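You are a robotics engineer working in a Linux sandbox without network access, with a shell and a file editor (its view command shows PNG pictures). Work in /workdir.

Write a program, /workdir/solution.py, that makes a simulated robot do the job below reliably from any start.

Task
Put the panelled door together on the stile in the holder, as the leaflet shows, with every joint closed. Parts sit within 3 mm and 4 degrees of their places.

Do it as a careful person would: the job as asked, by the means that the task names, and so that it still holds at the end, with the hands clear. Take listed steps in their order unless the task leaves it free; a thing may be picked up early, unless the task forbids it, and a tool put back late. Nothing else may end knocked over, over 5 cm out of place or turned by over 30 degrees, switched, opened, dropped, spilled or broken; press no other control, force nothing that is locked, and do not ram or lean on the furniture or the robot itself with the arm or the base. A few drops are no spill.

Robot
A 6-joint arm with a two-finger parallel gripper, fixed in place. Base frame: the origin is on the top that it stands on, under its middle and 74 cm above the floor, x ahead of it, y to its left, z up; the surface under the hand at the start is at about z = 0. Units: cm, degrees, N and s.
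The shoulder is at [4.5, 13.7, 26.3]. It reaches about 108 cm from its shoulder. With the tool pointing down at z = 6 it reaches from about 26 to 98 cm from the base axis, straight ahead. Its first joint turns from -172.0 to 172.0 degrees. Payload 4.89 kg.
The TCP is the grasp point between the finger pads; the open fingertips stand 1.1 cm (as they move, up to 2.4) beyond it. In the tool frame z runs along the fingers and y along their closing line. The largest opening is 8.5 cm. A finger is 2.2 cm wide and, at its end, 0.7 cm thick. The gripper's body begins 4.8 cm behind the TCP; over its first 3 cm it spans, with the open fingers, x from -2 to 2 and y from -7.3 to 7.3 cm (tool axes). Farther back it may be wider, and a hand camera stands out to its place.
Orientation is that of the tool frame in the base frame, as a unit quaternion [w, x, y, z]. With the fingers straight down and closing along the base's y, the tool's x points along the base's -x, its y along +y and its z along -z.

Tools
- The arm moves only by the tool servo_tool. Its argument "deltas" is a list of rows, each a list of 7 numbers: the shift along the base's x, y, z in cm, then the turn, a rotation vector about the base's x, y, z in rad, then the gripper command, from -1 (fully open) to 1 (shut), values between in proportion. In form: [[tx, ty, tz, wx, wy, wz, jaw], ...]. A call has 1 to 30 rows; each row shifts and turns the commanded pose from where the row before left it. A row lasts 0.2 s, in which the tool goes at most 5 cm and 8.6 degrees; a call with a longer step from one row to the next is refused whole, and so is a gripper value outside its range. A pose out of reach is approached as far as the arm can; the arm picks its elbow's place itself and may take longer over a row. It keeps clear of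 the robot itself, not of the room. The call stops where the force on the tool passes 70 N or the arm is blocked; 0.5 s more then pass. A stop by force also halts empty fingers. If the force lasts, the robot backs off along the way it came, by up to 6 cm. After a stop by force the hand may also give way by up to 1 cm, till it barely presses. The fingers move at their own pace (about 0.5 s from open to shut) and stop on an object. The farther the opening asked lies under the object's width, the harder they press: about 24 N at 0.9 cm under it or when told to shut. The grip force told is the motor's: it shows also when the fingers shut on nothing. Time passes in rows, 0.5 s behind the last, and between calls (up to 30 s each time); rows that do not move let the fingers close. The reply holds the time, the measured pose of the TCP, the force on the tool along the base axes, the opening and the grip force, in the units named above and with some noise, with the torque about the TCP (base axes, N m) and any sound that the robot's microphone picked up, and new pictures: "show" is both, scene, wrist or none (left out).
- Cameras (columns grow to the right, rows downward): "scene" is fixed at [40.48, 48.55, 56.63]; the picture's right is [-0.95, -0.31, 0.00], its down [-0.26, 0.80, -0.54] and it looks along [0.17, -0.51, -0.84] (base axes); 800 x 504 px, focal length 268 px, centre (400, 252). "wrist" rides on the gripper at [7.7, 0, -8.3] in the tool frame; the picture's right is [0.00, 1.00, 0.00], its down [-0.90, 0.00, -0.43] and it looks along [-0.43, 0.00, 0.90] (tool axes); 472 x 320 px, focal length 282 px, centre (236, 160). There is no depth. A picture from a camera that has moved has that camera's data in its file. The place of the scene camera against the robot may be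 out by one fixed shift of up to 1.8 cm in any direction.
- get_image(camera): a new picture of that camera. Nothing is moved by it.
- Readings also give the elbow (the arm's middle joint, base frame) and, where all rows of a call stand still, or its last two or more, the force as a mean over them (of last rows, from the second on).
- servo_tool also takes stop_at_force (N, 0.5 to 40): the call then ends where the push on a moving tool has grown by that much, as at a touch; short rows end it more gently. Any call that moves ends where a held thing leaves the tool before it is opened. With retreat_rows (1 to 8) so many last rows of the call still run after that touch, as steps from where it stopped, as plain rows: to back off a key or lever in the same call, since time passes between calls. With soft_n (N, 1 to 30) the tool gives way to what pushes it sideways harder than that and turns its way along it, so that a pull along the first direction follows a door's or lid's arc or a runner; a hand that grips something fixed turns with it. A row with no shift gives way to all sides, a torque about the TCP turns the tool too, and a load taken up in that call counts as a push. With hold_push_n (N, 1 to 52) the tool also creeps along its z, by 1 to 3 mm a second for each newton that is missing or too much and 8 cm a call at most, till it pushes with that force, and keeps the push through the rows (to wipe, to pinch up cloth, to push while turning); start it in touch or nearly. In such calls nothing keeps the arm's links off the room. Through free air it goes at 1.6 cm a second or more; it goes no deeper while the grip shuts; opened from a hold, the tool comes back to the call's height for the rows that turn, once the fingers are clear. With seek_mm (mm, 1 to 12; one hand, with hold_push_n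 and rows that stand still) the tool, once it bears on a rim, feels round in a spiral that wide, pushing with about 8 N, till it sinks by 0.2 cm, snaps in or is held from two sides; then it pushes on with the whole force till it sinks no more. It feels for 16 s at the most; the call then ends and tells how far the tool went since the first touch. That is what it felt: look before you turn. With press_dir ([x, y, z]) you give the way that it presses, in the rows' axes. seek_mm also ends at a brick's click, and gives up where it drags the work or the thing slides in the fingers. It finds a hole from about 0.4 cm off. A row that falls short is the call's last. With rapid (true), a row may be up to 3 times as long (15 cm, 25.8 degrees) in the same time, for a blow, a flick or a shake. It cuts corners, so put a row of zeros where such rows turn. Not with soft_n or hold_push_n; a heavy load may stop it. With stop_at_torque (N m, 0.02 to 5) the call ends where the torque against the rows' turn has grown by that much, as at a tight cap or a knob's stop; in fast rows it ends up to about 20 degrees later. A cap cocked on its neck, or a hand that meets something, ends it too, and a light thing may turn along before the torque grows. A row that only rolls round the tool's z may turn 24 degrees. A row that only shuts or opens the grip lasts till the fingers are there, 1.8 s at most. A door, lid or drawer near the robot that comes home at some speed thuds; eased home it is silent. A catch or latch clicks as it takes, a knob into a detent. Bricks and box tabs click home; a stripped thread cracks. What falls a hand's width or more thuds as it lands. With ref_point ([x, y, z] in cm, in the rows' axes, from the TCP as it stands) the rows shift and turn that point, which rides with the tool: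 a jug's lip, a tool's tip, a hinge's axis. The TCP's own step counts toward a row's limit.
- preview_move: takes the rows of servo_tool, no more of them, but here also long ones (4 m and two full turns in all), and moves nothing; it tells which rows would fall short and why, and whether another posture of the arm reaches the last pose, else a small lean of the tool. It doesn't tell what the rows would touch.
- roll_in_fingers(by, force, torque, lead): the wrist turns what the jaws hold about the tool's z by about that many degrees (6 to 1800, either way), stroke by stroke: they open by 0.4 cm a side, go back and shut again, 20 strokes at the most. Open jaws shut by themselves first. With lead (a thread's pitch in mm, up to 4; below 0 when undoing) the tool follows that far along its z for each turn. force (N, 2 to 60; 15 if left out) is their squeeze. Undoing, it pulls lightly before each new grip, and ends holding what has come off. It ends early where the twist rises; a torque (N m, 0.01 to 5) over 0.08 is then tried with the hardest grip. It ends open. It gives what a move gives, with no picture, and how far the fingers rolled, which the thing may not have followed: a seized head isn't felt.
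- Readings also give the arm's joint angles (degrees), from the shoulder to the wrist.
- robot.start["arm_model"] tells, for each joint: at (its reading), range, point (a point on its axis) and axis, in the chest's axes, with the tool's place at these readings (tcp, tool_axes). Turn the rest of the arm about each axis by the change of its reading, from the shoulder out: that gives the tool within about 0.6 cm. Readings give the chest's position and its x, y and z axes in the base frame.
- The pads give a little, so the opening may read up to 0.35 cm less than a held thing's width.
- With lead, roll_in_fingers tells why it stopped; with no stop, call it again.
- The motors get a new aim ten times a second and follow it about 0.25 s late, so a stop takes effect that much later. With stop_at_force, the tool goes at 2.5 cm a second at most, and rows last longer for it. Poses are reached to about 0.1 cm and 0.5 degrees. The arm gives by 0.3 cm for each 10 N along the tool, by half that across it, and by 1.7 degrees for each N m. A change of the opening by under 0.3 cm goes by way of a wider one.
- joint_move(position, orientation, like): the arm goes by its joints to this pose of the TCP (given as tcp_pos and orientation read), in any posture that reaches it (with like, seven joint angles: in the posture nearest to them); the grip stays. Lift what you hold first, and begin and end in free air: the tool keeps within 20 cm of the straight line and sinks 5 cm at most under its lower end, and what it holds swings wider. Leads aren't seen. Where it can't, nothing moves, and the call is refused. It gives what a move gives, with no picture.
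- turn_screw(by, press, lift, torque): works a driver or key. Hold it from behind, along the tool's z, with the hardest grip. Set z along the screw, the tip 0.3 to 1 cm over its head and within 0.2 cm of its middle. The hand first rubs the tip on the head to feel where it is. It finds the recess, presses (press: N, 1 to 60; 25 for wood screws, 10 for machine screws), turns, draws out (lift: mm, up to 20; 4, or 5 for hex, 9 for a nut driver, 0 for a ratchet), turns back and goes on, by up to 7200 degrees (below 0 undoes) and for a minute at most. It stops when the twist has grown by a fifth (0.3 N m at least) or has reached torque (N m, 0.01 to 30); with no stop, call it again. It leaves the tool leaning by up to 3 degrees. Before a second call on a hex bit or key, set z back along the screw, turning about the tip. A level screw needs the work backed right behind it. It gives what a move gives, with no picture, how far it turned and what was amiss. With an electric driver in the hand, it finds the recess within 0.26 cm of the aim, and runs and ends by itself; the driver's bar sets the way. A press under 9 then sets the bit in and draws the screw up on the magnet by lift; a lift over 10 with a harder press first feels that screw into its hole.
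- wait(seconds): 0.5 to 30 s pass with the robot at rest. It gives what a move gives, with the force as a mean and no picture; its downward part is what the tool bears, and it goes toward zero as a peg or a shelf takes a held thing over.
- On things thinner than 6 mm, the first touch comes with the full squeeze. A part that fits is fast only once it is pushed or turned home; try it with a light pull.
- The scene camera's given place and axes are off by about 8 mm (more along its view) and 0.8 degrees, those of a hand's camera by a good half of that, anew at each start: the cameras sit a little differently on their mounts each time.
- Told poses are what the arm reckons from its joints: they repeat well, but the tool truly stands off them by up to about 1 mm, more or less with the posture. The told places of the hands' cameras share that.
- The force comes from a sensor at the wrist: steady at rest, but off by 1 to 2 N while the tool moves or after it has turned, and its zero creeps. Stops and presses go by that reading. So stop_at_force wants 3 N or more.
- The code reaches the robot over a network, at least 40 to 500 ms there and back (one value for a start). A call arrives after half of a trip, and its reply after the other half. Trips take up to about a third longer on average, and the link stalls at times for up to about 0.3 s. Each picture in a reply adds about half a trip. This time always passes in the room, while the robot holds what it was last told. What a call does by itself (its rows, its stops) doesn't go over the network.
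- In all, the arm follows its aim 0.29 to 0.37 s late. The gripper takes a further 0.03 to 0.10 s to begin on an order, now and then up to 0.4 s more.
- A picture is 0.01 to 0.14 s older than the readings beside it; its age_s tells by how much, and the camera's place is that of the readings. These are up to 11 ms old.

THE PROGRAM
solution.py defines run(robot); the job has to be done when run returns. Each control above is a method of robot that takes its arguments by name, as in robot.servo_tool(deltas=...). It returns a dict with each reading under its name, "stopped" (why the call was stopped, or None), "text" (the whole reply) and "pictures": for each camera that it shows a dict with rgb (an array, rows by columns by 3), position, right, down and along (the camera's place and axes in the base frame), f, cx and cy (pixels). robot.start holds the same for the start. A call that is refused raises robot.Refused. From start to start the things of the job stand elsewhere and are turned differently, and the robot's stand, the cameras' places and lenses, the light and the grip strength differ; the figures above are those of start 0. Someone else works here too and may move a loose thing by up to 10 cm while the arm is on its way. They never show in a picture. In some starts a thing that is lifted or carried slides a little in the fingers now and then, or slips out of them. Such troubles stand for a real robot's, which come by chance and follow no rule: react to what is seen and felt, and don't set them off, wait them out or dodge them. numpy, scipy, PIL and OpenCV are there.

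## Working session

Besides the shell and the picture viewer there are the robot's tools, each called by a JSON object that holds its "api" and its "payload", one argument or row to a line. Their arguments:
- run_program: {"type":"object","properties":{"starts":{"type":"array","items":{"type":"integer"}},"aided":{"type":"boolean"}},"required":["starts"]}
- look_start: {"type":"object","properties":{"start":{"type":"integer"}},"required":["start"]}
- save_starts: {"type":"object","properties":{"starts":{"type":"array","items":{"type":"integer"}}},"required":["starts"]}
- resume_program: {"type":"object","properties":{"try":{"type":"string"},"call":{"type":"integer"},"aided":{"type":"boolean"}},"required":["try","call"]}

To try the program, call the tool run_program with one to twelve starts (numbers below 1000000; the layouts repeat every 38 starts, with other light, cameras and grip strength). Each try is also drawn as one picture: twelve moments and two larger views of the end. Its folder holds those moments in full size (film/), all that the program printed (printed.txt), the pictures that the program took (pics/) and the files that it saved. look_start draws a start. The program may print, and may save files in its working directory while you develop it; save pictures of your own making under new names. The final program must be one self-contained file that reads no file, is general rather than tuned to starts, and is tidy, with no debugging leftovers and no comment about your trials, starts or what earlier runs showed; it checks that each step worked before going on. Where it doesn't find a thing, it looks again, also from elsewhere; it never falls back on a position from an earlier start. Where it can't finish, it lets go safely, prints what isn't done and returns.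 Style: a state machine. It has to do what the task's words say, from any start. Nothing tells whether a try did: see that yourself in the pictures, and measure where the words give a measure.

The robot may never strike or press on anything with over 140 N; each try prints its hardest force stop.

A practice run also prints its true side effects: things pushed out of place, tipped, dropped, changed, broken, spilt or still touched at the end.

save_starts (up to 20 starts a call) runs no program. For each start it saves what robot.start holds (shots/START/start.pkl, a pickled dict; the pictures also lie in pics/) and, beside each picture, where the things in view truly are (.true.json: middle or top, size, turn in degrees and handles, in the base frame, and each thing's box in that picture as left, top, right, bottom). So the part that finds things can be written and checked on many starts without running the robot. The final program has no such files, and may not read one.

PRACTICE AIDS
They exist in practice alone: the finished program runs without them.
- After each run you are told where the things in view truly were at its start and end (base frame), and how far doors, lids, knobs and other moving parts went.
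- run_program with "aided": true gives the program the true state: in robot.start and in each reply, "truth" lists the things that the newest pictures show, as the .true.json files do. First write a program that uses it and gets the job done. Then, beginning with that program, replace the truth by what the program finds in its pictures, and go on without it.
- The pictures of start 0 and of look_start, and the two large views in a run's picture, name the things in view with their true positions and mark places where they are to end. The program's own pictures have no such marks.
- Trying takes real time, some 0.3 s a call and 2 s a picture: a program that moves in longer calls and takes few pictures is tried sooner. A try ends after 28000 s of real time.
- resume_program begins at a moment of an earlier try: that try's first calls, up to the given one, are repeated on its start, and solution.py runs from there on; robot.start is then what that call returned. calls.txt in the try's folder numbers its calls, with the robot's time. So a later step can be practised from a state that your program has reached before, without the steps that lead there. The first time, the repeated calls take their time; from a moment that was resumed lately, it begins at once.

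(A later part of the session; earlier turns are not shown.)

```bash
cd /workdir && wc -l src/* dev/* && cat src/a_head.py src/b_parts.py
```

```text
  120 src/a_head.py
   89 src/b_parts.py
  170 src/c_kin.py
   83 src/d_arm.py
  164 src/e_vision.py
  123 src/f_find.py
   69 src/g_bench.py
  191 src/h_hand.py
  216 src/i_survey.py
   90 dev/base.py
    2 dev/build.sh
   13 dev/dbg.py
   60 dev/dims.py
    8 dev/list.py
   15 dev/mont.py
   20 dev/rec.py
   12 dev/show.py
   53 dev/t_cal.py
   22 dev/t_cal2.py
   38 dev/t_find.py
   10 dev/t_pan.py
    9 dev/t_scene.py
   11 dev/truthutil.py
   32 dev/x_collect.py
   49 dev/x_proto.py
 1669 total
"""Puts a panelled door together on the stile in the holder.

The order is the leaflet's: stile, twin-grooved rail, end rails, panels, closing stile.
Lengths are in cm, angles in degrees and forces in N; a pose is a 4 x 4 matrix in the base frame.
"""
import copy
import itertools
from dataclasses import dataclass, field

import cv2
import numpy as np
from scipy.ndimage import gaussian_filter1d
from scipy.optimize import least_squares
from scipy.spatial.transform import Rotation


class Trouble(Exception):
    """A step did not work; the state machine decides what follows."""


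# ---------------------------------------------------------------------------------------------
# Geometry
# ---------------------------------------------------------------------------------------------

EX, EY, UP = np.eye(3)


def unit(v):
    return np.asarray(v, float) / np.linalg.norm(v, axis=-1, keepdims=True)


def level(v):
    """The horizontal direction of a vector."""
    return unit([v[0], v[1], 0.0])


def heading(degrees):
    return np.array([np.cos(np.radians(degrees)), np.sin(np.radians(degrees)), 0.0])


def rotation(axis, degrees):
    """The rotation matrix (or matrices, for many angles) about an axis."""
    return Rotation.from_rotvec(np.multiply.outer(np.radians(degrees), unit(axis))).as_matrix()


def pose(axes=np.eye(3), place=(0, 0, 0)):
    result = np.eye(4)
    result[:3, :3], result[:3, 3] = axes, place
    return result


def axes_from(z, x):
    """Axes with the given z, and x as near to the given one as it can be."""
    z = unit(z)
    x = unit(x - z * np.dot(x, z))
    return np.column_stack([x, np.cross(z, x), z])


def apply(frame, points):
    return np.asarray(points, float) @ frame[:3, :3].T + frame[:3, 3]


def inverse(frame):
    return pose(frame[:3, :3].T, -frame[:3, :3].T @ frame[:3, 3])


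def shifted(frame, by):
    return pose(frame[:3, :3], frame[:3, 3] + by)


def turned(frame, axis, degrees, about):
    turn = rotation(axis, degrees)
    return pose(turn @ frame[:3, :3], about + turn @ (frame[:3, 3] - about))


def stepped(frame, step):
    """A pose after a shift and a turn about its own origin, both given in the base axes."""
    return pose(Rotation.from_rotvec(step[3:6]).as_matrix() @ frame[:3, :3], frame[:3, 3] + step[:3])


def step_between(start, end):
    turn = Rotation.from_matrix(end[:3, :3] @ start[:3, :3].T).as_rotvec()
    return np.r_[end[:3, 3] - start[:3, 3], turn]


@dataclass
class Box:
    pose: np.ndarray
    half: np.ndarray

    def placed(self, frame):
        return Box(frame @ self.pose, self.half)

    def distance(self, points):
        """Signed distance of points from the box."""
        outside = np.abs(apply(inverse(self.pose), points)) - self.half
        return np.linalg.norm(np.maximum(outside, 0), axis=-1) + np.minimum(outside.max(-1), 0)

    def hides(self, points, eye):
        """Which of the lines of sight from the eye to the points pass through the box."""
        to_box = inverse(self.pose)
        start = apply(to_box, eye)
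        ray = apply(to_box, points) - start
        ray = np.where(np.abs(ray) < 1e-9, 1e-9, ray)
        a, b = (-self.half - start) / ray, (self.half - start) / ray
        enter, leave = np.minimum(a, b).max(-1), np.maximum(a, b).min(-1)
        return (enter < leave) & (leave > 0) & (enter < 0.995)

    def spheres(self):
        """Rows of (x, y, z, radius) that fill the box."""
        radius = self.half.min()
        spans = [np.linspace(-h, h, 1 + int(np.ceil(h - 1e-6))) for h in self.half - radius]
        centres = apply(self.pose, list(itertools.product(*spans)))
        return np.c_[centres, np.full(len(centres), radius)]


def box(centre, half):
    return Box(pose(place=centre), np.array(half, float))


# ---------------------------------------------------------------------------------------------
# The parts. In a part's own frame x runs along the stiles, y through the door and z up the rails.
# ---------------------------------------------------------------------------------------------

GROOVE_DEPTH, MIDDLE_MORTISE, END_MORTISE = 0.8, 3.5, 15.5
EDGE = np.dtype([("point", float, 3), ("outward", float, 3), ("facing", float, 3), ("side", int)])


def outline(centre, u, v, hole=False, sides=(0, 1, 2, 3)):
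    """Sample points on the sides (+u, -u, +v, -v) of a rectangle that faces along u x v.

    "outward" leads from the light side of an edge to its dark side: off a face, or into a hole.
    """
    result = []
    for side in sides:
        across, along = [(u, v), (-u, v), (v, u), (-v, u)][side]
        length = np.linalg.norm(along)
        reach = max(1 - 0.4 / length, 0.3)
        samples = np.zeros(int(np.clip(5 * length, 4, 36)), EDGE)
        samples["point"] = centre + across + np.outer(np.linspace(-reach, reach, len(samples)), along)
        samples["outward"] = unit(-across if hole else across)
        samples["facing"] = unit(np.cross(u, v))
        result.append(samples)
    return result


class Shape:
    """A rigid thing: the boxes that it fills and the edges by which it is recognised."""

    def __init__(self, name, boxes, sides, tone="light"):
        self.name, self.boxes, self.tone = name, boxes, tone
        self.edges = np.concatenate(sides)
        self.edges["side"] = np.repeat(np.arange(len(sides)), [len(side) for side in sides])

    def at(self, frame):
        return [part.placed(frame) for part in self.boxes]


def rail_shape():
    sides = []
    for face in (1, -1):
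        sides += outline(face * EY, 6 * UP, 2 * face * EX) + outline(2 * face * EX, face * EY, 6 * UP)
        for end in (1, -1):
            sides += outline(0.33 * face * EY + 7.2 * end * UP, 0.8 * end * UP, 1.2 * face * end * EX, sides=(0, 2, 3))
    return Shape("rail", [box([0, 0, 0], [2, 1, 6]), box([0, 0, 0], [1.2, 0.33, 8])], sides)


def stile_shape():
    sides = outline(EY, 2 * UP, 17.5 * EX) + outline(-EY, 17.5 * EX, 2 * UP)
    sides += outline(2 * UP, 17.5 * EX, EY) + outline(-2 * UP, EY, 17.5 * EX)
    sides += outline(2 * UP, 16.72 * EX, 0.36 * EY, hole=True)
    sides += outline((2 - GROOVE_DEPTH) * UP + MIDDLE_MORTISE * EX, 1.22 * EX, 0.36 * EY, hole=True, sides=(0, 1))
    return Shape("stile", [box([0, 0, 0], [17.5, 1, 2])], sides)


def panel_shape(name, half_width):
    """A panel is known by its outline: the near side of its upright edges, the far side of its top."""
    sides = []
    for face in (1, -1):
        sides += outline(0.23 * face * EY + UP, 5.7 * UP, half_width * face * EX, sides=(2, 3))
        sides += outline(-0.25 * face * EY, 6.75 * UP, half_width * face * EX, sides=(0,))
    boxes = [box([0, 0, 0], [half_width, 0.2, 6.7]), box([0, 0, 0], [half_width - 2, 0.7, 4.7])]
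    return Shape(name, boxes, sides, tone="reddish")


def finger_shape():
    """The dark pads of the open fingers, in the tool frame."""
    sides = []
    for side in (1, -1):
        sides += outline(np.array([0, 4.26 * side, -0.5]), 1.6 * UP, -1.1 * side * EX, True, (0, 2 + (side < 0)))
        sides += outline(np.array([0, 4.39 * side, -0.5]), 1.6 * UP, -1.1 * side * EX, True, (2 + (side > 0),))
    return Shape("fingers", [], sides)


RAIL, STILE, FINGERS = rail_shape(), stile_shape(), finger_shape()
LONG_PANEL, SHORT_PANEL = panel_shape("long panel", 8.2), panel_shape("short panel", 4.7)
PANEL_IN_RACK = 8.55
LEAFLET_PAGE = pose(rotation(EX, -27), [0, -2.9, 13.25])
LEAFLET = [Box(LEAFLET_PAGE, np.array([21.5, 1, 15.3])),
           Box(pose(rotation(EX, 12.5), [0, 6.7, 13.25]), np.array([21.5, 1, 14]))]
HOLDER_TOP, SEAT = 3.0, 3.2
HOLDER_RIM = outline(HOLDER_TOP * UP, 20 * EX, 3.6 * EY)
HOLDER = Shape("holder", [box([0, 0, 1.5], [20, 3.6, 1.5])], HOLDER_RIM)
EMPTY_HOLDER = Shape("empty holder", HOLDER.boxes,
                     HOLDER_RIM + outline(HOLDER_TOP * UP, 17.55 * EX, 1.06 * EY, hole=True))
FILLED_HOLDER = Shape("holder with its stile", HOLDER.boxes + STILE.at(pose(place=SEAT * UP)),
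                      HOLDER_RIM + outline((SEAT + 2) * UP, 16.72 * EX, 0.36 * EY, hole=True))
```

```bash
cd /workdir && cat src/c_kin.py src/d_arm.py
```

```text
# ---------------------------------------------------------------------------------------------
# The arm's build, and paths that keep it clear
# ---------------------------------------------------------------------------------------------

FULL_GAP = 8.5
HAND_DOWN = np.diag([-1.0, 1.0, -1.0])
CAMERA_IN_TOOL = pose(axes_from([-0.43, 0, 0.903], EY), [7.7, 0, -8.25])
STAND = [box([0.5, -4, 5], [15, 18.5, 5]), box([6, 0, 21], [7, 7, 13]), box([-9.3, -17, 60], [3.5, 3.5, 60])]


def fingertip(gap):
    """How far the fingertips stand beyond the TCP; they swing forward as they close."""
    return np.sqrt(5.75 ** 2 - (gap / 2 - 0.55) ** 2) - 3.3


def hand_spheres(gap):
    """Rows of (x, y, z, radius) in the tool frame that cover the hand and its camera."""
    tip, inner = fingertip(gap), gap / 2
    rows = [(0, 0, -10.5, 4.8), (0, 0, -15, 4.8), (0, 0, -20, 4.8), (0, 0, -25, 6),
            (8.3, 0, -9.5, 3.4), (5, 0, -11.5, 2.2), (-4.5, 0, -12, 2.3)]
    for side in (-1, 1):
        rows += [(x, side * (inner + 0.37), tip - back, 0.4) for x in (-0.7, 0.7) for back in (0.4, 1.2)]
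        rows += [(x, side * (inner + 0.7), tip - back, 0.7) for x in (-0.4, 0.4) for back in (2.4, 3.4)]
        rows += [(0, side * (inner + 1.7), tip - 5.3, 1.8), (0, side * (inner / 2 + 3.6), tip - 8, 2.0),
                 (0, side * 1.8, -7, 2.7)]
    return np.array(rows, float)


class Kinematics:
    """Closed-form kinematics of the six-joint arm in its elbow-up, wrist-down posture."""

    def __init__(self, start):
        model = start["arm_model"]
        base, shoulder, _, elbow, wrist, _, flange = np.array(model["point"], float)
        across, link, along = (unit(model["axis"][i]) for i in (1, 5, 6))
        self.origin = base + start["chest position"]
        self.upper = np.linalg.norm(np.cross(elbow - shoulder, across))
        self.fore = np.linalg.norm(np.cross(wrist - elbow, across))
        self.link = np.dot(wrist - flange, link)
        centre = np.array(model["point"][5]) - self.link * link
        self.offset = np.dot(centre - base, across)
        self.hand = np.dot(np.array(model["tcp"]) - centre, along)
        self.low, self.high = np.delete(np.array(model["range"], float), 2, axis=0).T + [[3], [-3]]
        self.low[[2, 4]] = 14

    def chain(self, joints):
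        """For rows of joint angles: tool poses, shoulder axes, elbows, forearm ends and wrist centres."""
        q = np.atleast_2d(joints).T
        swing = rotation(UP, q[0])
        pitch = swing @ rotation(EY, q[1] + q[2] - q[3])
        elbow = self.origin + swing @ rotation(EY, q[1]) @ UP * self.upper
        wrist = elbow + swing @ rotation(EY, q[1] + q[2]) @ UP * self.fore
        centre = wrist + swing @ EY * self.offset + pitch @ EX * self.link
        tools = np.tile(np.eye(4), (q.shape[1], 1, 1))
        tools[:, :3, :3] = pitch @ rotation(EX, 90 - q[4]) @ HAND_DOWN @ rotation(UP, q[5])
        tools[:, :3, 3] = centre + tools[:, :3, 2] * self.hand
        return tools, swing @ EY, elbow, wrist, centre

    def solve(self, tools):
        """Rows of joint angles for tool poses; a pose out of reach gives NaN."""
        tools = np.asarray(tools).reshape(-1, 4, 4)
        axes = tools[:, :3, :3]
        centre = tools[:, :3, 3] - axes[:, :, 2] * self.hand - self.origin
        radius = np.maximum(np.hypot(centre[:, 0], centre[:, 1]), self.offset)
        first = np.arctan2(centre[:, 1], centre[:, 0]) - np.arcsin(self.offset / radius)
        swing = rotation(UP, np.degrees(first))
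        along = np.einsum("nji,nj->ni", swing, axes[:, :, 2])
        fifth = np.arccos(np.clip(along[:, 1], -1, 1))
        pitch = np.arctan2(-along[:, 0], -along[:, 2])
        out = np.sqrt(radius ** 2 - self.offset ** 2) - self.link * np.cos(pitch)
        up = centre[:, 2] + self.link * np.sin(pitch)
        cosine = (out ** 2 + up ** 2 - self.upper ** 2 - self.fore ** 2) / (2 * self.upper * self.fore)
        third = np.arccos(np.clip(cosine, -1, 1))
        second = np.arctan2(out, up) - np.arctan2(self.fore * np.sin(third), self.upper + self.fore * np.cos(third))
        unrolled = swing @ rotation(EY, np.degrees(pitch)) @ rotation(EX, 90 - np.degrees(fifth)) @ HAND_DOWN
        roll = unrolled.transpose(0, 2, 1) @ axes
        sixth = np.arctan2(roll[:, 1, 0], roll[:, 0, 0])
        joints = np.degrees(np.c_[first, second, third, second + third - pitch, fifth, sixth])
        joints = (joints - self.low) % 360 + self.low
        joints[(joints > self.high).any(1)] = np.nan
        return joints


class Planner:
    """Clearances and joint paths for one opening of the hand, one load and one set of obstacles."""

    def __init__(self, kinematics, obstacles, gap, load=()):
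        self.kinematics = kinematics
        self.obstacles = obstacles
        self.spheres = np.vstack([hand_spheres(gap)] + [part.spheres() for part in load])

    def clearance(self, joints):
        """The least distance from anything, for rows of joint angles; very low where they are NaN."""
        joints = np.atleast_2d(joints)
        result = np.full(len(joints), -99.0)
        valid = ~np.isnan(joints[:, 0])
        if not valid.any():
            return result
        tools, across, elbow, wrist, centre = self.kinematics.chain(joints[valid])
        origin, offset = self.kinematics.origin, across * self.kinematics.offset
        hand = np.einsum("nij,kj->nki", tools[:, :3, :3], self.spheres[:, :3]) + tools[:, None, :3, 3]
        knuckles = np.stack([wrist, wrist + offset / 2, wrist + offset, (wrist + offset + centre) / 2], 1)
        forearm = np.stack([elbow + (wrist - elbow) * t for t in np.linspace(0, 0.88, 8)], 1)
        upper = np.stack([origin + offset + (elbow - origin) * t for t in np.linspace(0, 1, 9)], 1)
        ends = np.concatenate([hand, knuckles], 1)
        end_radii = np.r_[self.spheres[:, 3], 6.5, 5, 6.5, 5]
        points = np.concatenate([ends, forearm, upper[:, 3:]], 1)
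        radii = np.r_[end_radii, 8, np.full(7, 5.0), np.full(6, 7.5)]
        gaps = [(thing.distance(points) - radii).min(1) for thing in self.obstacles]
        gaps += [(thing.distance(ends) - end_radii).min(1) for thing in STAND]
        gaps.append((STAND[2].distance(np.concatenate([forearm, upper], 1)) - 7).min(1))
        for link, radius, count in ((upper, 6.5, ends.shape[1]), (forearm, 4.2, hand.shape[1])):
            apart = np.linalg.norm(ends[:, :count, None] - link[:, None], axis=-1).min(2)
            gaps.append((apart - end_radii[:count] - radius).min(1))
        gaps.append(np.einsum("ni,ni->n", centre - origin, np.cross(across, UP)) - 5)
        result[valid] = np.min(gaps, axis=0)
        return result

    def rate(self, tools):
        """Joint angles and clearances for tool poses."""
        joints = self.kinematics.solve(tools)
        return joints, self.clearance(joints)

    def rate_stroke(self, tools, by):
        """Like rate, for straight moves from each pose: the joints at their ends, the least clearance."""
        tools = np.asarray(tools).reshape(-1, 4, 4)
        joints, least = self.rate(tools)
        for share in (0.2, 0.5, 1.0):
            moved = tools.copy()
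            moved[:, :3, 3] += share * np.asarray(by)
            following = self.kinematics.solve(moved)
            following[(least < -1) | (np.abs(following - joints).max(1) > 45)] = np.nan
            joints, least = following, np.minimum(least, self.clearance(following))
        return joints, least

    def path(self, start, goal, margin=2.5):
        """Joint waypoints from start to goal, or None. Near its ends the path may be as tight as they are."""
        tight = np.minimum(self.clearance([start, goal]) - 0.3, margin)

        def free(a, b):
            joints = np.linspace(a, b, 3 + int(np.abs(b - a).max() / 2))
            needed = np.min([room + 0.04 * np.abs(joints - end).max(1) for room, end in zip(tight, (start, goal))], 0)
            return (self.clearance(joints) >= np.minimum(needed, margin)).all()

        def raised(end):
            tool = self.kinematics.chain(end)[0][0]
            lifts = self.kinematics.solve([shifted(tool, UP * height) for height in (6, 14, 24)])
            return [end] + [lift for lift in lifts if np.abs(lift - end).max() < 90 and free(end, lift)]

        if free(start, goal):
            return [start, goal]
        pairs = list(itertools.product(raised(start), raised(goal)))
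        random = np.random.default_rng(0)
        vias = start + (goal - start) * random.random((400, 6)) + random.normal(0, 20, (400, 6))
        vias = np.clip(vias, self.kinematics.low, self.kinematics.high)
        vias = vias[self.clearance(vias) > margin + 2]
        routes = [[start, a, b, goal] for a, b in pairs]
        routes += [[start, a, via, b, goal] for via, (a, b) in zip(vias, itertools.cycle(pairs))]
        routes.sort(key=lambda route: travel(route[:-1], route[1:]).sum())
        for route in routes:
            if all(free(a, b) for a, b in zip(route[1:-2], route[2:-1])):
                return route
        return None


def travel(a, b):
    """A measure of the way between joint angles, in which the large joints count most."""
    return np.linalg.norm((np.asarray(b) - a) * [1, 1, 0.8, 0.5, 0.5, 0.25], axis=-1)


# ---------------------------------------------------------------------------------------------
# Moving the arm
# ---------------------------------------------------------------------------------------------

def eased(count):
    """Shares of a move for so many rows, starting and ending gently."""
    speeds = np.minimum(np.minimum(np.arange(count), np.arange(count)[::-1]) + 1, 3)
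    return np.cumsum(speeds) / speeds.sum()


class Arm:
    """Sends rows to the robot and keeps track of the commanded pose and the last reading."""

    def __init__(self, robot):
        self.robot = robot
        self.kinematics = Kinematics(robot.start)
        self.reading = robot.start
        self.aim = self.tool
        self.jaw = -1.0

    @property
    def tool(self):
        return pose(Rotation.from_quat(np.roll(self.reading["orientation"], -1)).as_matrix(), self.reading["tcp_pos"])

    @property
    def joints(self):
        return np.delete(np.array(self.reading["joint angles"], float), 2)

    @property
    def gap(self):
        return self.reading["finger_gap"]

    @property
    def wrench(self):
        """Force (N) and torque about the TCP (N cm) on the tool."""
        return np.r_[self.reading["wrist_force"], 100 * np.array(self.reading["moment"])]

    def send(self, poses, **options):
        """Goes through the poses, one a row. Returns why the arm stopped short, or None."""
        for first in range(0, len(poses), 30):
            chunk = list(poses[first:first + 30])
            rows = [[*step_between(a, b).tolist(), self.jaw] for a, b in zip([self.aim] + chunk, chunk)]
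            try:
                self.reading = self.robot.servo_tool(deltas=rows, **options)
            except self.robot.Refused as refusal:
                raise Trouble(f"a move was refused: {refusal}") from refusal
            if self.reading["stopped"]:
                self.aim = self.tool
                return self.reading["stopped"]
            self.aim = chunk[-1]
        return None

    def line(self, goal, pace=2.0, rest=0, **options):
        """Goes straight to a pose at so many cm a row. Returns why the arm stopped short, or None."""
        step = step_between(self.aim, goal)
        count = 1 + int(max(np.linalg.norm(step[:3]) / pace, np.linalg.norm(step[3:]) / min(0.1, pace / 12)))
        poses = [stepped(self.aim, step * (row + 1) / count) for row in range(count)]
        return self.send(poses + [goal] * rest, **options)

    def follow(self, route, goal, pace=4.5):
        """Goes through joint waypoints to a pose. Returns why the arm stopped short, or None."""
        poses = []
        for a, b in zip(route, route[1:]):
            if np.abs(b - a).max() < 0.01:
                continue
            for count in itertools.count(1 + int(np.abs(b - a).max() / (2.2 * pace))):
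                tools = self.kinematics.chain(a + np.outer(np.r_[0, eased(count)], b - a))[0]
                steps = np.array([step_between(*pair) for pair in zip(tools, tools[1:])])
                if max(np.linalg.norm(steps[:, :3], axis=1).max(), 34 * np.linalg.norm(steps[:, 3:], axis=1).max()) < pace:
                    poses.extend(tools[1:])
                    break
        return self.send(poses[:-1] + [goal, goal])

    def open_to(self, gap):
        self.jaw = float(np.clip(1 - 2 * gap / FULL_GAP, -1, 1))
        self.send([self.aim] * 4)

    def feel(self):
        """The wrench on the tool at rest."""
        self.send([self.aim] * 3)
        return self.wrench
```

```bash
cd /workdir && cat src/g_bench.py src/h_hand.py
```

```text
# ---------------------------------------------------------------------------------------------
# What is known about the bench
# ---------------------------------------------------------------------------------------------

HALF_TURN = {name: pose(rotation(axis, 180)) for name, axis in zip("xyz", np.eye(3))}
SYMMETRIES = [np.eye(4), *HALF_TURN.values()]


@dataclass(eq=False)
class Part:
    """A rail's grooves are noted by side (+1 or -1 along its x); a stile is "read" once its frame is certain."""
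    shape: Shape
    pose: np.ndarray
    grooves: dict = field(default_factory=dict)
    read: bool = False

    @property
    def place(self):
        return self.pose[:3, 3]

    @property
    def boxes(self):
        return self.shape.at(self.pose)

    @property
    def lies_flat(self):
        return abs(self.pose[2, 1]) > 0.7


class Bench:
    """The holder's frame has x along the holder and y toward the robot's side; the door's x points to the short panel."""

    def __init__(self):
        self.holder = self.door = self.leaflet = self.rack = None
        self.loose = []
        self.fitted = {}
        self.surveyed = False

    def set_holder(self, frame):
        facing_robot = np.dot(frame[:2, 1], frame[:2, 3]) < 0
        self.holder = frame if facing_robot else frame @ HALF_TURN["z"]

    def point(self, *places):
        return apply(self.holder, places)

    def solids(self, without=None):
        """The boxes of everything that has been found on the bench."""
        boxes = HOLDER.at(self.holder)
        for part in [*self.loose, *self.fitted.values()]:
            boxes += part.boxes if part is not without else []
        if self.rack is not None:
            boxes.append(box([0, 0, 1.6], [6, 7.5, 1.6]).placed(self.rack))
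        if self.leaflet is not None:
            boxes += [board.placed(self.leaflet) for board in LEAFLET]
        return boxes

    def obstacles(self, without=None):
        """What the arm keeps off: the bench, the things on it, and the unseen room behind them."""
        boxes = [box([0, 0, -50], [300, 300, 50])]
        if self.holder is None:
            return boxes
        unseen = [box([0, -88, 0], [300, 50, 300])]
        if self.leaflet is None:
            unseen.append(box([0, -28, 0], [70, 20, 27]))
        if not self.surveyed:
            unseen.append(box([0, 0, 0], [70, 40, 16]))
        return boxes + self.solids(without) + [space.placed(self.holder) for space in unseen]


# ---------------------------------------------------------------------------------------------
# The hand: looking, taking, carrying and letting go
# ---------------------------------------------------------------------------------------------

@dataclass
class Grasp:
    """The tool's pose in a part's frame, and the part's width between the fingers."""
    pose: np.ndarray
    width: float
    cost: float

    @property
    def opening(self):
        return self.width + 1.0


def grasps_for(part, leans, shifts=(0,)):
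    """Grasps from above across a part, the hand leaning along its length; earlier leans and shifts are preferred."""
    up = np.round(part.pose[2, :3])
    half = part.shape.boxes[0].half
    length = UP if part.shape is RAIL else EX
    width = 2 * abs(np.dot(np.cross(up, length), half))
    depth = 1.75
    if part.shape in (LONG_PANEL, SHORT_PANEL):
        width, depth = 1.4, 5.0
    result = []
    for (i, lean), (j, shift), ahead in itertools.product(enumerate(leans), enumerate(shifts), (length, -length)):
        cos, sin, _ = heading(lean)
        axes = axes_from(sin * ahead - cos * up, ahead)
        lowest = fingertip(width) * cos + 1.1 * abs(sin)
        place = up * (abs(np.dot(up, half)) - depth + lowest) + ahead * (shift - 1.3 * sin)
        result.append(Grasp(pose(axes, place), width, i + 1.5 * j))
    return result


class Hand:
    def __init__(self, robot, bench):
        self.robot, self.bench, self.arm = robot, bench, Arm(robot)
        self.mount = np.eye(4)
        self.held = None
        self.hold = np.eye(4)
        self.held_gap = 0.0

    def planner(self, gap=None, without=None, loaded=True):
        load = self.held.shape.at(self.hold) if self.held and loaded else ()
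        return Planner(self.arm.kinematics, self.bench.obstacles(without), self.arm.gap if gap is None else gap, load)

    def go(self, goal):
        """Takes the tool to a pose along a free path."""
        planner = self.planner()
        joints = planner.kinematics.solve(goal)[0]
        route = None if np.isnan(joints[0]) else planner.path(self.arm.joints, joints)
        if route is None:
            raise Trouble("there is no free way for the arm")
        stopped = self.arm.follow(route, goal, pace=3.5 if self.held else 4.5)
        self.check_grip()
        if stopped:
            raise Trouble(stopped)

    def slide(self, goal, pace=1.5, **options):
        """A straight move that must not meet anything."""
        stopped = self.arm.line(goal, pace, **options)
        self.check_grip()
        if stopped:
            raise Trouble(stopped)

    def touch(self, goal, force=5.0, pace=0.12):
        """A slow straight move that ends at a touch. Returns whether there was one."""
        stopped = self.arm.line(goal, pace, stop_at_force=force)
        self.check_grip()
        return bool(stopped)

    def settle(self, goal):
        """Goes to a near pose in free air, and trims the command till the readings agree with it."""
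        self.slide(goal, rest=1)
        for _ in range(2):
            error = step_between(self.arm.tool, goal)
            if np.linalg.norm(error[:3]) > 1 or np.linalg.norm(error[3:]) > 0.05:
                raise Trouble("the arm does not reach its pose")
            if np.linalg.norm(error[:3]) < 0.03 and np.linalg.norm(error[3:]) < 0.002:
                break
            self.slide(stepped(self.arm.aim, error), rest=1)
        debug("settle", step_between(self.arm.tool, goal) * [1, 1, 1, 57, 57, 57])

    def picture(self):
        tool, gap = self.arm.tool, self.arm.gap
        fingers = [box([0, side * (gap / 2 + 1), fingertip(gap) - 5], [1.2, 1, 5.1]).placed(tool) for side in (1, -1)]
        return View(self.robot.get_image(camera="wrist")["pictures"]["wrist"], self.mount, fingers)

    def look(self, points, eyes):
        """A wrist picture of all the points, from the first of the camera places that the arm can take, or None."""
        points = np.asarray(points, float)
        aims = np.array(list(itertools.product(range(0, 360, 15), (0, -10, 10, -18, 18), (0, -14, 14))))
        turns = Rotation.from_euler("ZXY", aims, degrees=True).as_matrix()
        if self.arm.jaw > -1:
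            self.arm.open_to(FULL_GAP)
        planner = self.planner()
        for eye in eyes:
            cameras = np.tile(pose(place=eye), (len(aims), 1, 1))
            cameras[:, :3, :3] = axes_from(points.mean(0) - eye, heading(7)) @ turns
            local = np.einsum("nji,kj->nki", cameras[:, :3, :3], points - eye)
            x, y = np.abs(local[..., 0] / local[..., 2]), local[..., 1] / local[..., 2]
            framed = ((x < 0.8) & (np.abs(y) < 0.53) & ((y < 0.17) | (x < 0.29))).all(1)
            if not framed.any():
                continue
            tools = cameras[framed] @ inverse(CAMERA_IN_TOOL)
            joints, room = planner.rate(tools)
            cost = travel(self.arm.joints, joints) + np.abs(aims[framed, 1:]).sum(1) - 6 * np.minimum(room, 4)
            for index in sorted(np.flatnonzero(room > 1.5), key=cost.__getitem__)[:2]:
                if planner.path(self.arm.joints, joints[index]) is not None:
                    self.go(tools[index])
                    return self.picture()
        return None

    def plan_transfer(self, part, grasps, goals, start=None):
        """The best grasp and goal pose with which the arm can both take a part and set it there, or None."""
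        start = part.pose if start is None else start
        planner = self.planner(grasps[0].opening, without=part)
        picks = np.array([start @ grasp.pose for grasp in grasps])
        pick_joints, pick_room = planner.rate_stroke(picks, 8 * UP)
        options = [(index, goal) for index in np.flatnonzero(pick_room > -0.05) for goal in goals]
        if not options:
            return None
        places = np.array([goal @ grasps[index].pose for index, goal in options])
        joints, room = planner.rate_stroke(places, 5 * UP)
        room = np.minimum(room, planner.rate_stroke(places, -5 * places[:, :3, 2])[1])
        chosen = [index for index, _ in options]
        cost = np.array([grasps[index].cost for index in chosen]) + travel(pick_joints[chosen], joints) / 60
        cost += np.maximum(joints[:, 4] - 155, 0) / 4 + np.maximum(np.abs(joints[:, 5]) - 160, 0) / 3
        cost += np.maximum(np.abs(pick_joints[chosen, 5]) - 160, 0) / 3
        cost[(room < 0) | (places[:, 2, 2] > 0.05)] = np.inf
        index, goal = options[cost.argmin()]
        return (grasps[index], goal) if np.isfinite(cost.min()) else None

    def take(self, part, grasp, lift):
        """Looks once more at a part from just above, grips it and lifts it."""
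        self.go(shifted(part.pose @ grasp.pose, 8 * UP))
        if part.shape.tone == "light":
            frame, support, _ = fit([self.picture()], part.shape, part.pose, screens=self.bench.solids(part))
            debug("last look", support, step_between(part.pose, frame) * [1, 1, 1, 57, 57, 57])
            if support < 0.6:
                raise Trouble(f"the {part.shape.name} is no longer where it was seen")
            part.pose = frame
        goal = part.pose @ grasp.pose
        self.arm.open_to(grasp.opening)
        self.settle(shifted(goal, (2.5 if part.shape.tone == "light" else 6) * UP))
        self.slide(shifted(self.arm.aim, (goal[2, 3] - self.arm.tool[2, 3]) * UP), pace=0.3, stop_at_force=6)
        self.arm.open_to(grasp.width + 0.1)
        self.arm.open_to(0)
        debug("gripped", self.arm.gap, self.arm.wrench, step_between(self.arm.tool, goal) * [1, 1, 1, 57, 57, 57])
        if not -0.5 < self.arm.gap - grasp.width < 0.25:
            raise Trouble(f"the fingers did not close on the {part.shape.name}")
        error = step_between(inverse(grasp.pose), inverse(self.arm.tool) @ part.pose)
        self.hold = stepped(inverse(grasp.pose), error * [1, 0, 1, 0, 1, 0])
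        self.held, self.held_gap = part, self.arm.gap
        self.bench.loose.remove(part)
        self.slide(shifted(self.arm.aim, 2 * UP), pace=0.5)
        self.slide(shifted(self.arm.aim, (lift - 2) * UP))

    def check_grip(self):
        if self.held and self.arm.gap < self.held_gap - 0.5:
            name, self.held = self.held.shape.name, None
            raise Trouble(f"the {name} slipped out of the fingers")

    @property
    def carried(self):
        """The pose of the held part."""
        return self.arm.tool @ self.hold

    def tool_for(self, frame):
        """The tool pose that gives the held part this pose."""
        return frame @ inverse(self.hold)

    def check_hold(self):
        """Measures how the part now sits between the fingers, where it can slide and swivel."""
        view, (x, y, z) = self.picture(), self.arm.tool[:3, :3].T
        freedom = np.array([[*x, 0, 0, 0], [*z, 0, 0, 0], [0, 0, 0, *y]])
        frame, support, sides = fit([view], self.held.shape, self.carried, freedom, (12, 6, 3, 2), facing=None)
        hold = inverse(self.arm.tool) @ frame
        debug("hold", support, sides, step_between(self.hold, hold) * [1, 1, 1, 57, 57, 57])
        debug_truth(self)

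    def release(self, back=5.0):
        """Opens the fingers a little and draws them back along their length."""
        part, self.held = self.held, None
        part.pose = self.carried
        self.arm.open_to(self.held_gap + 1.2)
        self.slide(self.arm.aim @ pose(place=-back * UP), pace=1.0)
        return part
```

```bash
cd /workdir && cat src/e_vision.py src/f_find.py
```

```text
# ---------------------------------------------------------------------------------------------
# Pictures
# ---------------------------------------------------------------------------------------------

GAMMA = 2.2
ON_TABLE = np.eye(6)[[0, 1, 5]]


class View:
    """A picture, with the place from which it was taken."""

    def __init__(self, picture, mount=np.eye(4), screens=()):
        self.rgb = np.asarray(picture["rgb"], np.float32)
        self.told = pose(axes_from(picture["along"], np.asarray(picture["right"])), picture["position"])
        self.camera = self.told @ mount
        self.focal = picture["f"]
        self.centre = np.array([picture["cx"], picture["cy"]]) - 0.5
        self.screens = list(screens)

    @property
    def eye(self):
        return self.camera[:3, 3]

    def bare(self):
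        """The same view with nothing counted as hidden by the fingers."""
        view = copy.copy(self)
        view.screens = []
        return view

    def project(self, points, camera=None):
        local = apply(inverse(self.camera if camera is None else camera), points)
        return self.centre + self.focal * local[..., :2] / np.maximum(local[..., 2:], 1e-3)

    def on_plane(self, pixels, height):
        """Where the rays through pixels meet a level plane."""
        flat = (np.asarray(pixels, float) - self.centre) / self.focal
        rays = flat @ self.camera[:3, :2].T + self.camera[:3, 2]
        return self.eye + rays * (height - self.eye[2]) / np.minimum(rays[..., 2:], -1e-3)

    def frames(self, points, border=3):
        pixels = self.project(points)
        return ((pixels > border) & (pixels < np.array(self.rgb.shape[1::-1]) - 1 - border)).all(-1)

    def shows(self, points, screens=(), border=3):
        visible = self.frames(points, border)
        for screen in [*self.screens, *screens]:
            visible &= ~screen.hides(points, self.eye)
        return visible

    def at(self, pixels):
        """Colours at a 2-D array of pixel positions."""
        return cv2.remap(self.rgb, pixels.astype(np.float32), None, cv2.INTER_LINEAR, borderMode=cv2.BORDER_REPLICATE)

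    def colours(self, points):
        return self.at(self.project(points)[None])[0]


def tone_of(colours, tone):
    """A value that is higher on a part than around it: pale wood is light, walnut is reddish."""
    red, green = colours[..., 0], colours[..., 1]
    return np.log(red + 12) if tone == "light" else 2.5 * np.log((red + 6) / (green + 6))


def is_wood(colours):
    red, green, blue = np.moveaxis(colours + 2, -1, 0)
    return (red > 1.25 * blue) & (red > green) & (green > 1.08 * blue)


def find_rectangles(view, half, height, around, radius, count=6, cell=0.3):
    """Poses of light, wood-coloured level rectangles of a given size, the most distinct first."""
    span = np.arange(-radius - half[0], radius + half[0], cell)
    grid = np.stack(np.broadcast_arrays(around[0] + span, around[1] + span[:, None], height), -1)
    colours, shown = view.at(view.project(grid)), view.frames(grid)
    light = cv2.GaussianBlur(tone_of(colours, "light"), (0, 0), 1.1)
    slope = np.dstack(np.gradient(light)[::-1]) * shown[..., None]
    slope /= np.maximum(np.linalg.norm(slope, axis=-1, keepdims=True), 0.06)
    layers = np.dstack([slope, is_wood(colours) & shown]).astype(np.float32)
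    size, middle = (len(span), len(span)), (len(span) - 1) / 2
    long, short = (int(round(h / cell)) for h in half)
    best, best_angle = np.zeros(size, np.float32), np.zeros(size)
    for angle in np.arange(0, 180, 1.5 if half[0] > 10 else 4):
        warp = cv2.getRotationMatrix2D((middle, middle), angle, 1)
        sx, sy, wood = cv2.split(cv2.warpAffine(layers, warp, size))
        cos, sin, _ = heading(angle).astype(np.float32)
        ends = cv2.blur(cos * sx + sin * sy, (1, 2 * short - 1))
        flanks = cv2.blur(cos * sy - sin * sx, (2 * long - 1, 1))
        sides = np.array([np.roll(ends, long, 1), -np.roll(ends, -long, 1),
                          np.roll(flanks, short, 0), -np.roll(flanks, -short, 0)])
        score = (0.7 * sides.mean(0) + 0.3 * sides.min(0)) * cv2.blur(wood, (2 * long - 1, 2 * short - 1))
        score = cv2.warpAffine(score, warp, size, flags=cv2.INTER_LINEAR | cv2.WARP_INVERSE_MAP)
        best_angle[score > best] = angle
        best = np.maximum(best, score)
    best[np.linalg.norm(grid[..., :2] - around[:2], axis=-1) > radius] = 0
    found = []
    while len(found) < count and best.max() > 0.25:
        row, column = np.unravel_index(best.argmax(), size)
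        found.append((float(best[row, column]), pose(rotation(UP, best_angle[row, column]), grid[row, column])))
        cv2.circle(best, (int(column), int(row)), int(2.5 / cell), 0, -1)
    return found


@dataclass
class Match:
    """Edge points of a shape and where one picture shows them."""
    view: View
    edges: np.ndarray
    normals: np.ndarray
    pixels: np.ndarray
    found: np.ndarray

    def errors(self, frame, camera=None):
        seen = self.view.project(apply(frame, self.edges["point"]), camera)
        return ((seen - self.pixels) * self.normals).sum(1)


def match_edges(view, shape, frame, reach, screens=(), facing=UP):
    """Looks up to reach pixels across each visible edge point for the step that belongs to it."""
    edges = shape.edges
    points, faces = apply(frame, edges["point"]), edges["facing"] @ frame[:3, :3].T
    keep = ((unit(view.eye - points) * faces).sum(1) > 0.1) & view.shows(points, [*screens, *shape.at(frame)])
    if facing is not None:
        keep &= faces @ facing > 0.7
    edges, points, faces = edges[keep], points[keep], faces[keep]
    if not len(edges):
        return Match(view, edges, np.zeros((0, 2)), np.zeros((0, 2)), np.zeros(0, bool))
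    outward = edges["outward"] @ frame[:3, :3].T
    pixels = view.project(points)
    tangents = unit(view.project(points + 0.02 * np.cross(faces, outward)) - pixels)
    normals = tangents[:, ::-1] * [1, -1]
    normals *= np.sign(((view.project(points + 0.02 * outward) - pixels) * normals).sum(1))[:, None]
    offsets = np.arange(-reach - 3, reach + 3.1, 0.5)
    across = pixels[:, None] + normals[:, None] * offsets[:, None]
    tone = tone_of(np.mean([view.at(across + tangents[:, None] * t) for t in (-1.2, 0, 1.2)], 0), shape.tone)
    contrast = -2 * gaussian_filter1d(tone, 1.5, axis=1, order=1)
    drop = -gaussian_filter1d(np.exp(GAMMA * tone), 1.5, axis=1, order=1) if shape.tone == "light" else contrast
    peak = (drop >= np.roll(drop, 1, 1)) & (drop > np.roll(drop, -1, 1)) & (np.abs(offsets) <= reach)
    merit = np.where(peak & (contrast > 0.035), np.minimum(contrast, 0.12) * (1 - 0.5 * np.abs(offsets) / reach), 0)
    best, rows = np.clip(merit.argmax(1), 1, len(offsets) - 2), np.arange(len(edges))
    before, top, after = drop[rows, best - 1], drop[rows, best], drop[rows, best + 1]
    offset = offsets[best] + 0.25 * (before - after) / np.minimum(before - 2 * top + after, -1e-9)
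    return Match(view, edges, normals, pixels + normals * offset[:, None], merit.max(1) > 0)


def fit(views, shape, frame, freedom=ON_TABLE, reaches=(6, 3, 2), screens=(), facing=UP):
    """Moves a pose along the given freedoms till the shape's edges lie on those in the pictures.

    Returns the pose, the share of the visible edges that the pictures bear out, and how many sides were in view.
    """
    stiffness = 0.3 * np.linalg.norm(freedom * [1, 1, 1, 8, 8, 8], axis=1)
    for reach in reaches:
        matches = [match_edges(view, shape, frame, reach, screens, facing) for view in views]

        def errors(amounts):
            moved = stepped(frame, amounts @ freedom)
            return np.concatenate([m.errors(moved)[m.found] for m in matches] + [amounts * stiffness])

        amounts = least_squares(errors, np.zeros(len(freedom)), loss="cauchy", f_scale=reach / 5, max_nfev=15).x
        frame = stepped(frame, amounts @ freedom)
    sides = np.concatenate([m.edges["side"] for m in matches])
    borne_out = np.concatenate([m.found & (np.abs(m.errors(frame)) < 1.1) for m in matches])
    shares = [borne_out[sides == side].mean() for side in np.unique(sides) if (sides == side).sum() >= 3]
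    return frame, float(np.mean(shares)) if shares else 0.0, len(shares)


# ---------------------------------------------------------------------------------------------
# Finding things in pictures
# ---------------------------------------------------------------------------------------------

FLAT = rotation(EX, 90)
LIES = {  # shape: (half size of the upper face, its height, the part's axes) for each way to lie
    RAIL: [((6, 2), 2, rotation(UP, 90) @ FLAT), ((6, 1), 4, rotation(EY, -90))],
    STILE: [((17.5, 2), 2, FLAT), ((17.5, 1), 4, rotation(EX, 180))],
}


def calibrate(views, tools, shape, frame):
    """How the wrist camera truly sits, and the holder's pose, from views of the holder and the open fingers."""
    mount = np.eye(4)
    for reach in (12, 6, 3, 2, 2):
        holder = [match_edges(view, shape, frame, reach) for view in views]
        fingers = [(match_edges(view.bare(), FINGERS, tool, reach, facing=None), tool)
                   for view, tool in zip(views, tools) if reach < 6]

        def errors(x):
            camera, moved = stepped(mount, x[:6]), stepped(frame, np.r_[x[6:9], 0, 0, x[9]])
            pairs = [(match, moved) for match in holder] + fingers
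            return np.concatenate([m.errors(at, m.view.told @ camera)[m.found] for m, at in pairs] + [x])

        x = least_squares(errors, np.zeros(10), loss="cauchy", f_scale=reach / 5, max_nfev=15).x
        mount, frame = stepped(mount, x[:6]), stepped(frame, np.r_[x[6:9], 0, 0, x[9]])
        for view in views:
            view.camera = view.told @ mount
    return mount, frame


def find_lying(view, shape, around, radius, screens=()):
    """Poses, with their support, of the parts of one shape that lie on the bench near a point."""
    found = []
    for half, height, axes in LIES[shape]:
        for score, top in find_rectangles(view, half, height, around, radius):
            if score > 0.42:
                frame, support, sides = fit([view], shape, top @ pose(axes, -UP * height / 2), screens=screens)
                if support > 0.8 and sides >= 4:
                    found.append((support, frame))
    return found


def best_overlap(views, stands_out, half, frames):
    """Of many poses of an upright rectangle, the one that covers just what stands out, and how well."""
    corners = np.array([(x, 0, z) for x in np.linspace(-1, 1, 9) for z in np.linspace(-1, 1, 7)])
    rim = corners[np.abs(corners).max(1) == 1]
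    frames = np.array(frames)
    score = np.zeros(len(frames))
    for view in views:
        mask = stands_out(cv2.GaussianBlur(view.rgb, (0, 0), 1))
        for grow, worth in ((-0.8, (-0.5, 1)), (1.0, (0, -0.6))):
            points = np.einsum("nij,kj->nki", frames[:, :3, :3], rim * (np.array(half) + grow)) + frames[:, None, :3, 3]
            column, row = np.clip(view.project(points).round(), 0, np.array(mask.shape[::-1]) - 1).astype(int).T
            score += (np.take(worth, mask[row, column]).T * view.shows(points)).mean(1) / len(views)
    return frames[score.argmax()], score.max()


def search_upright(views, stands_out, half, inner, start, spans):
    """Searches places and headings round a pose, in ever finer grids, for an upright rectangle."""
    score = 0
    for counts, steps in spans:
        grid = itertools.product(*(np.arange(-n, n + 1) * step for n, step in zip(counts, steps)))
        turns = {turn: rotation(UP, turn) for turn in np.arange(-counts[2], counts[2] + 1) * steps[2]}
        frames = [start @ pose(turns[turn], [x, y, 0]) @ inner for x, y, turn in grid]
        best, score = best_overlap(views, stands_out, half, frames)
        start = best @ inverse(inner)
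    return start, score


def is_walnut(rgb):
    red, green, _ = np.moveaxis((rgb + 4) / (np.median(rgb[::4, ::4], axis=(0, 1)) + 4), -1, 0)
    return (red > 1.26 * green) & (green < 1.0) & (red > 0.25)


def is_paper(rgb):
    red, _, blue = np.moveaxis((rgb + 4) / (np.percentile(rgb[::4, ::4], 40, axis=(0, 1)) + 4), -1, 0)
    return (blue > 1.45) & (blue > 0.85 * red)


def walnut_places(view, screens):
    """Points, at the height of a racked panel's middle, behind the walnut-coloured pixels of a picture."""
    mask = is_walnut(cv2.GaussianBlur(view.rgb, (0, 0), 1)).astype(np.uint8)
    mask = cv2.morphologyEx(mask, cv2.MORPH_OPEN, np.ones((5, 5), np.uint8))
    points = view.on_plane(np.argwhere(mask[::3, ::3])[:, ::-1] * 3, PANEL_IN_RACK)
    return points[view.shows(view.on_plane(view.project(points), 0), screens)]


def find_panel(views, shape, around):
    """The pose of a panel that stands near a pose on the bench, or None."""
    spans = [((8, 8, 6), (1.0, 1.0, 15)), ((4, 4, 4), (0.3, 0.3, 2))]
    raised = pose(place=PANEL_IN_RACK * UP)
    frame, score = search_upright(views, is_walnut, shape.boxes[0].half, raised, around, spans)
    frame, support, sides = fit(views, shape, frame @ raised, facing=None)
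    debug("panel", shape.name, score, support, sides)
    return frame if score > 0.3 and support > 0.6 and sides >= 3 else None


def groove_depth(view, frame, outward, along, half_length):
    """How much darker the middle of a part's narrow face is than both its lips; grooves give over 0.2."""
    across = np.cross(outward, along)
    line = 2 * outward + np.outer(np.linspace(-half_length, half_length, 25), along)
    light = {offset: np.median(tone_of(view.colours(apply(frame, line + offset * across)), "light"))
             for offset in (-0.65, -0.2, -0.1, 0, 0.1, 0.2, 0.65)}
    return min(light.pop(-0.65), light.pop(0.65)) - min(light.values())


def mortise_side(view, frame):
    """Above 0 if a stile's middle mortise shows as a dark patch at +x in its groove, below 0 if at -x."""
    eye = apply(inverse(frame), view.eye)

    def light(start, end):
        x = np.linspace(start, end, 12)
        x += (eye[0] - x) * GROOVE_DEPTH / (eye[2] - 2 + GROOVE_DEPTH)
        mouth = [(at, y * np.sign(eye[1]), 2) for at in x for y in (0, 0.1, 0.2)]
        return tone_of(view.colours(apply(frame, mouth)), "light").mean()

    def darkness(x):
        return min(light(x - 2.3, x - 1.4) - light(x - 1, x), light(x + 1.4, x + 2.3) - light(x, x + 1))

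    return darkness(MIDDLE_MORTISE) - darkness(-MIDDLE_MORTISE)
```

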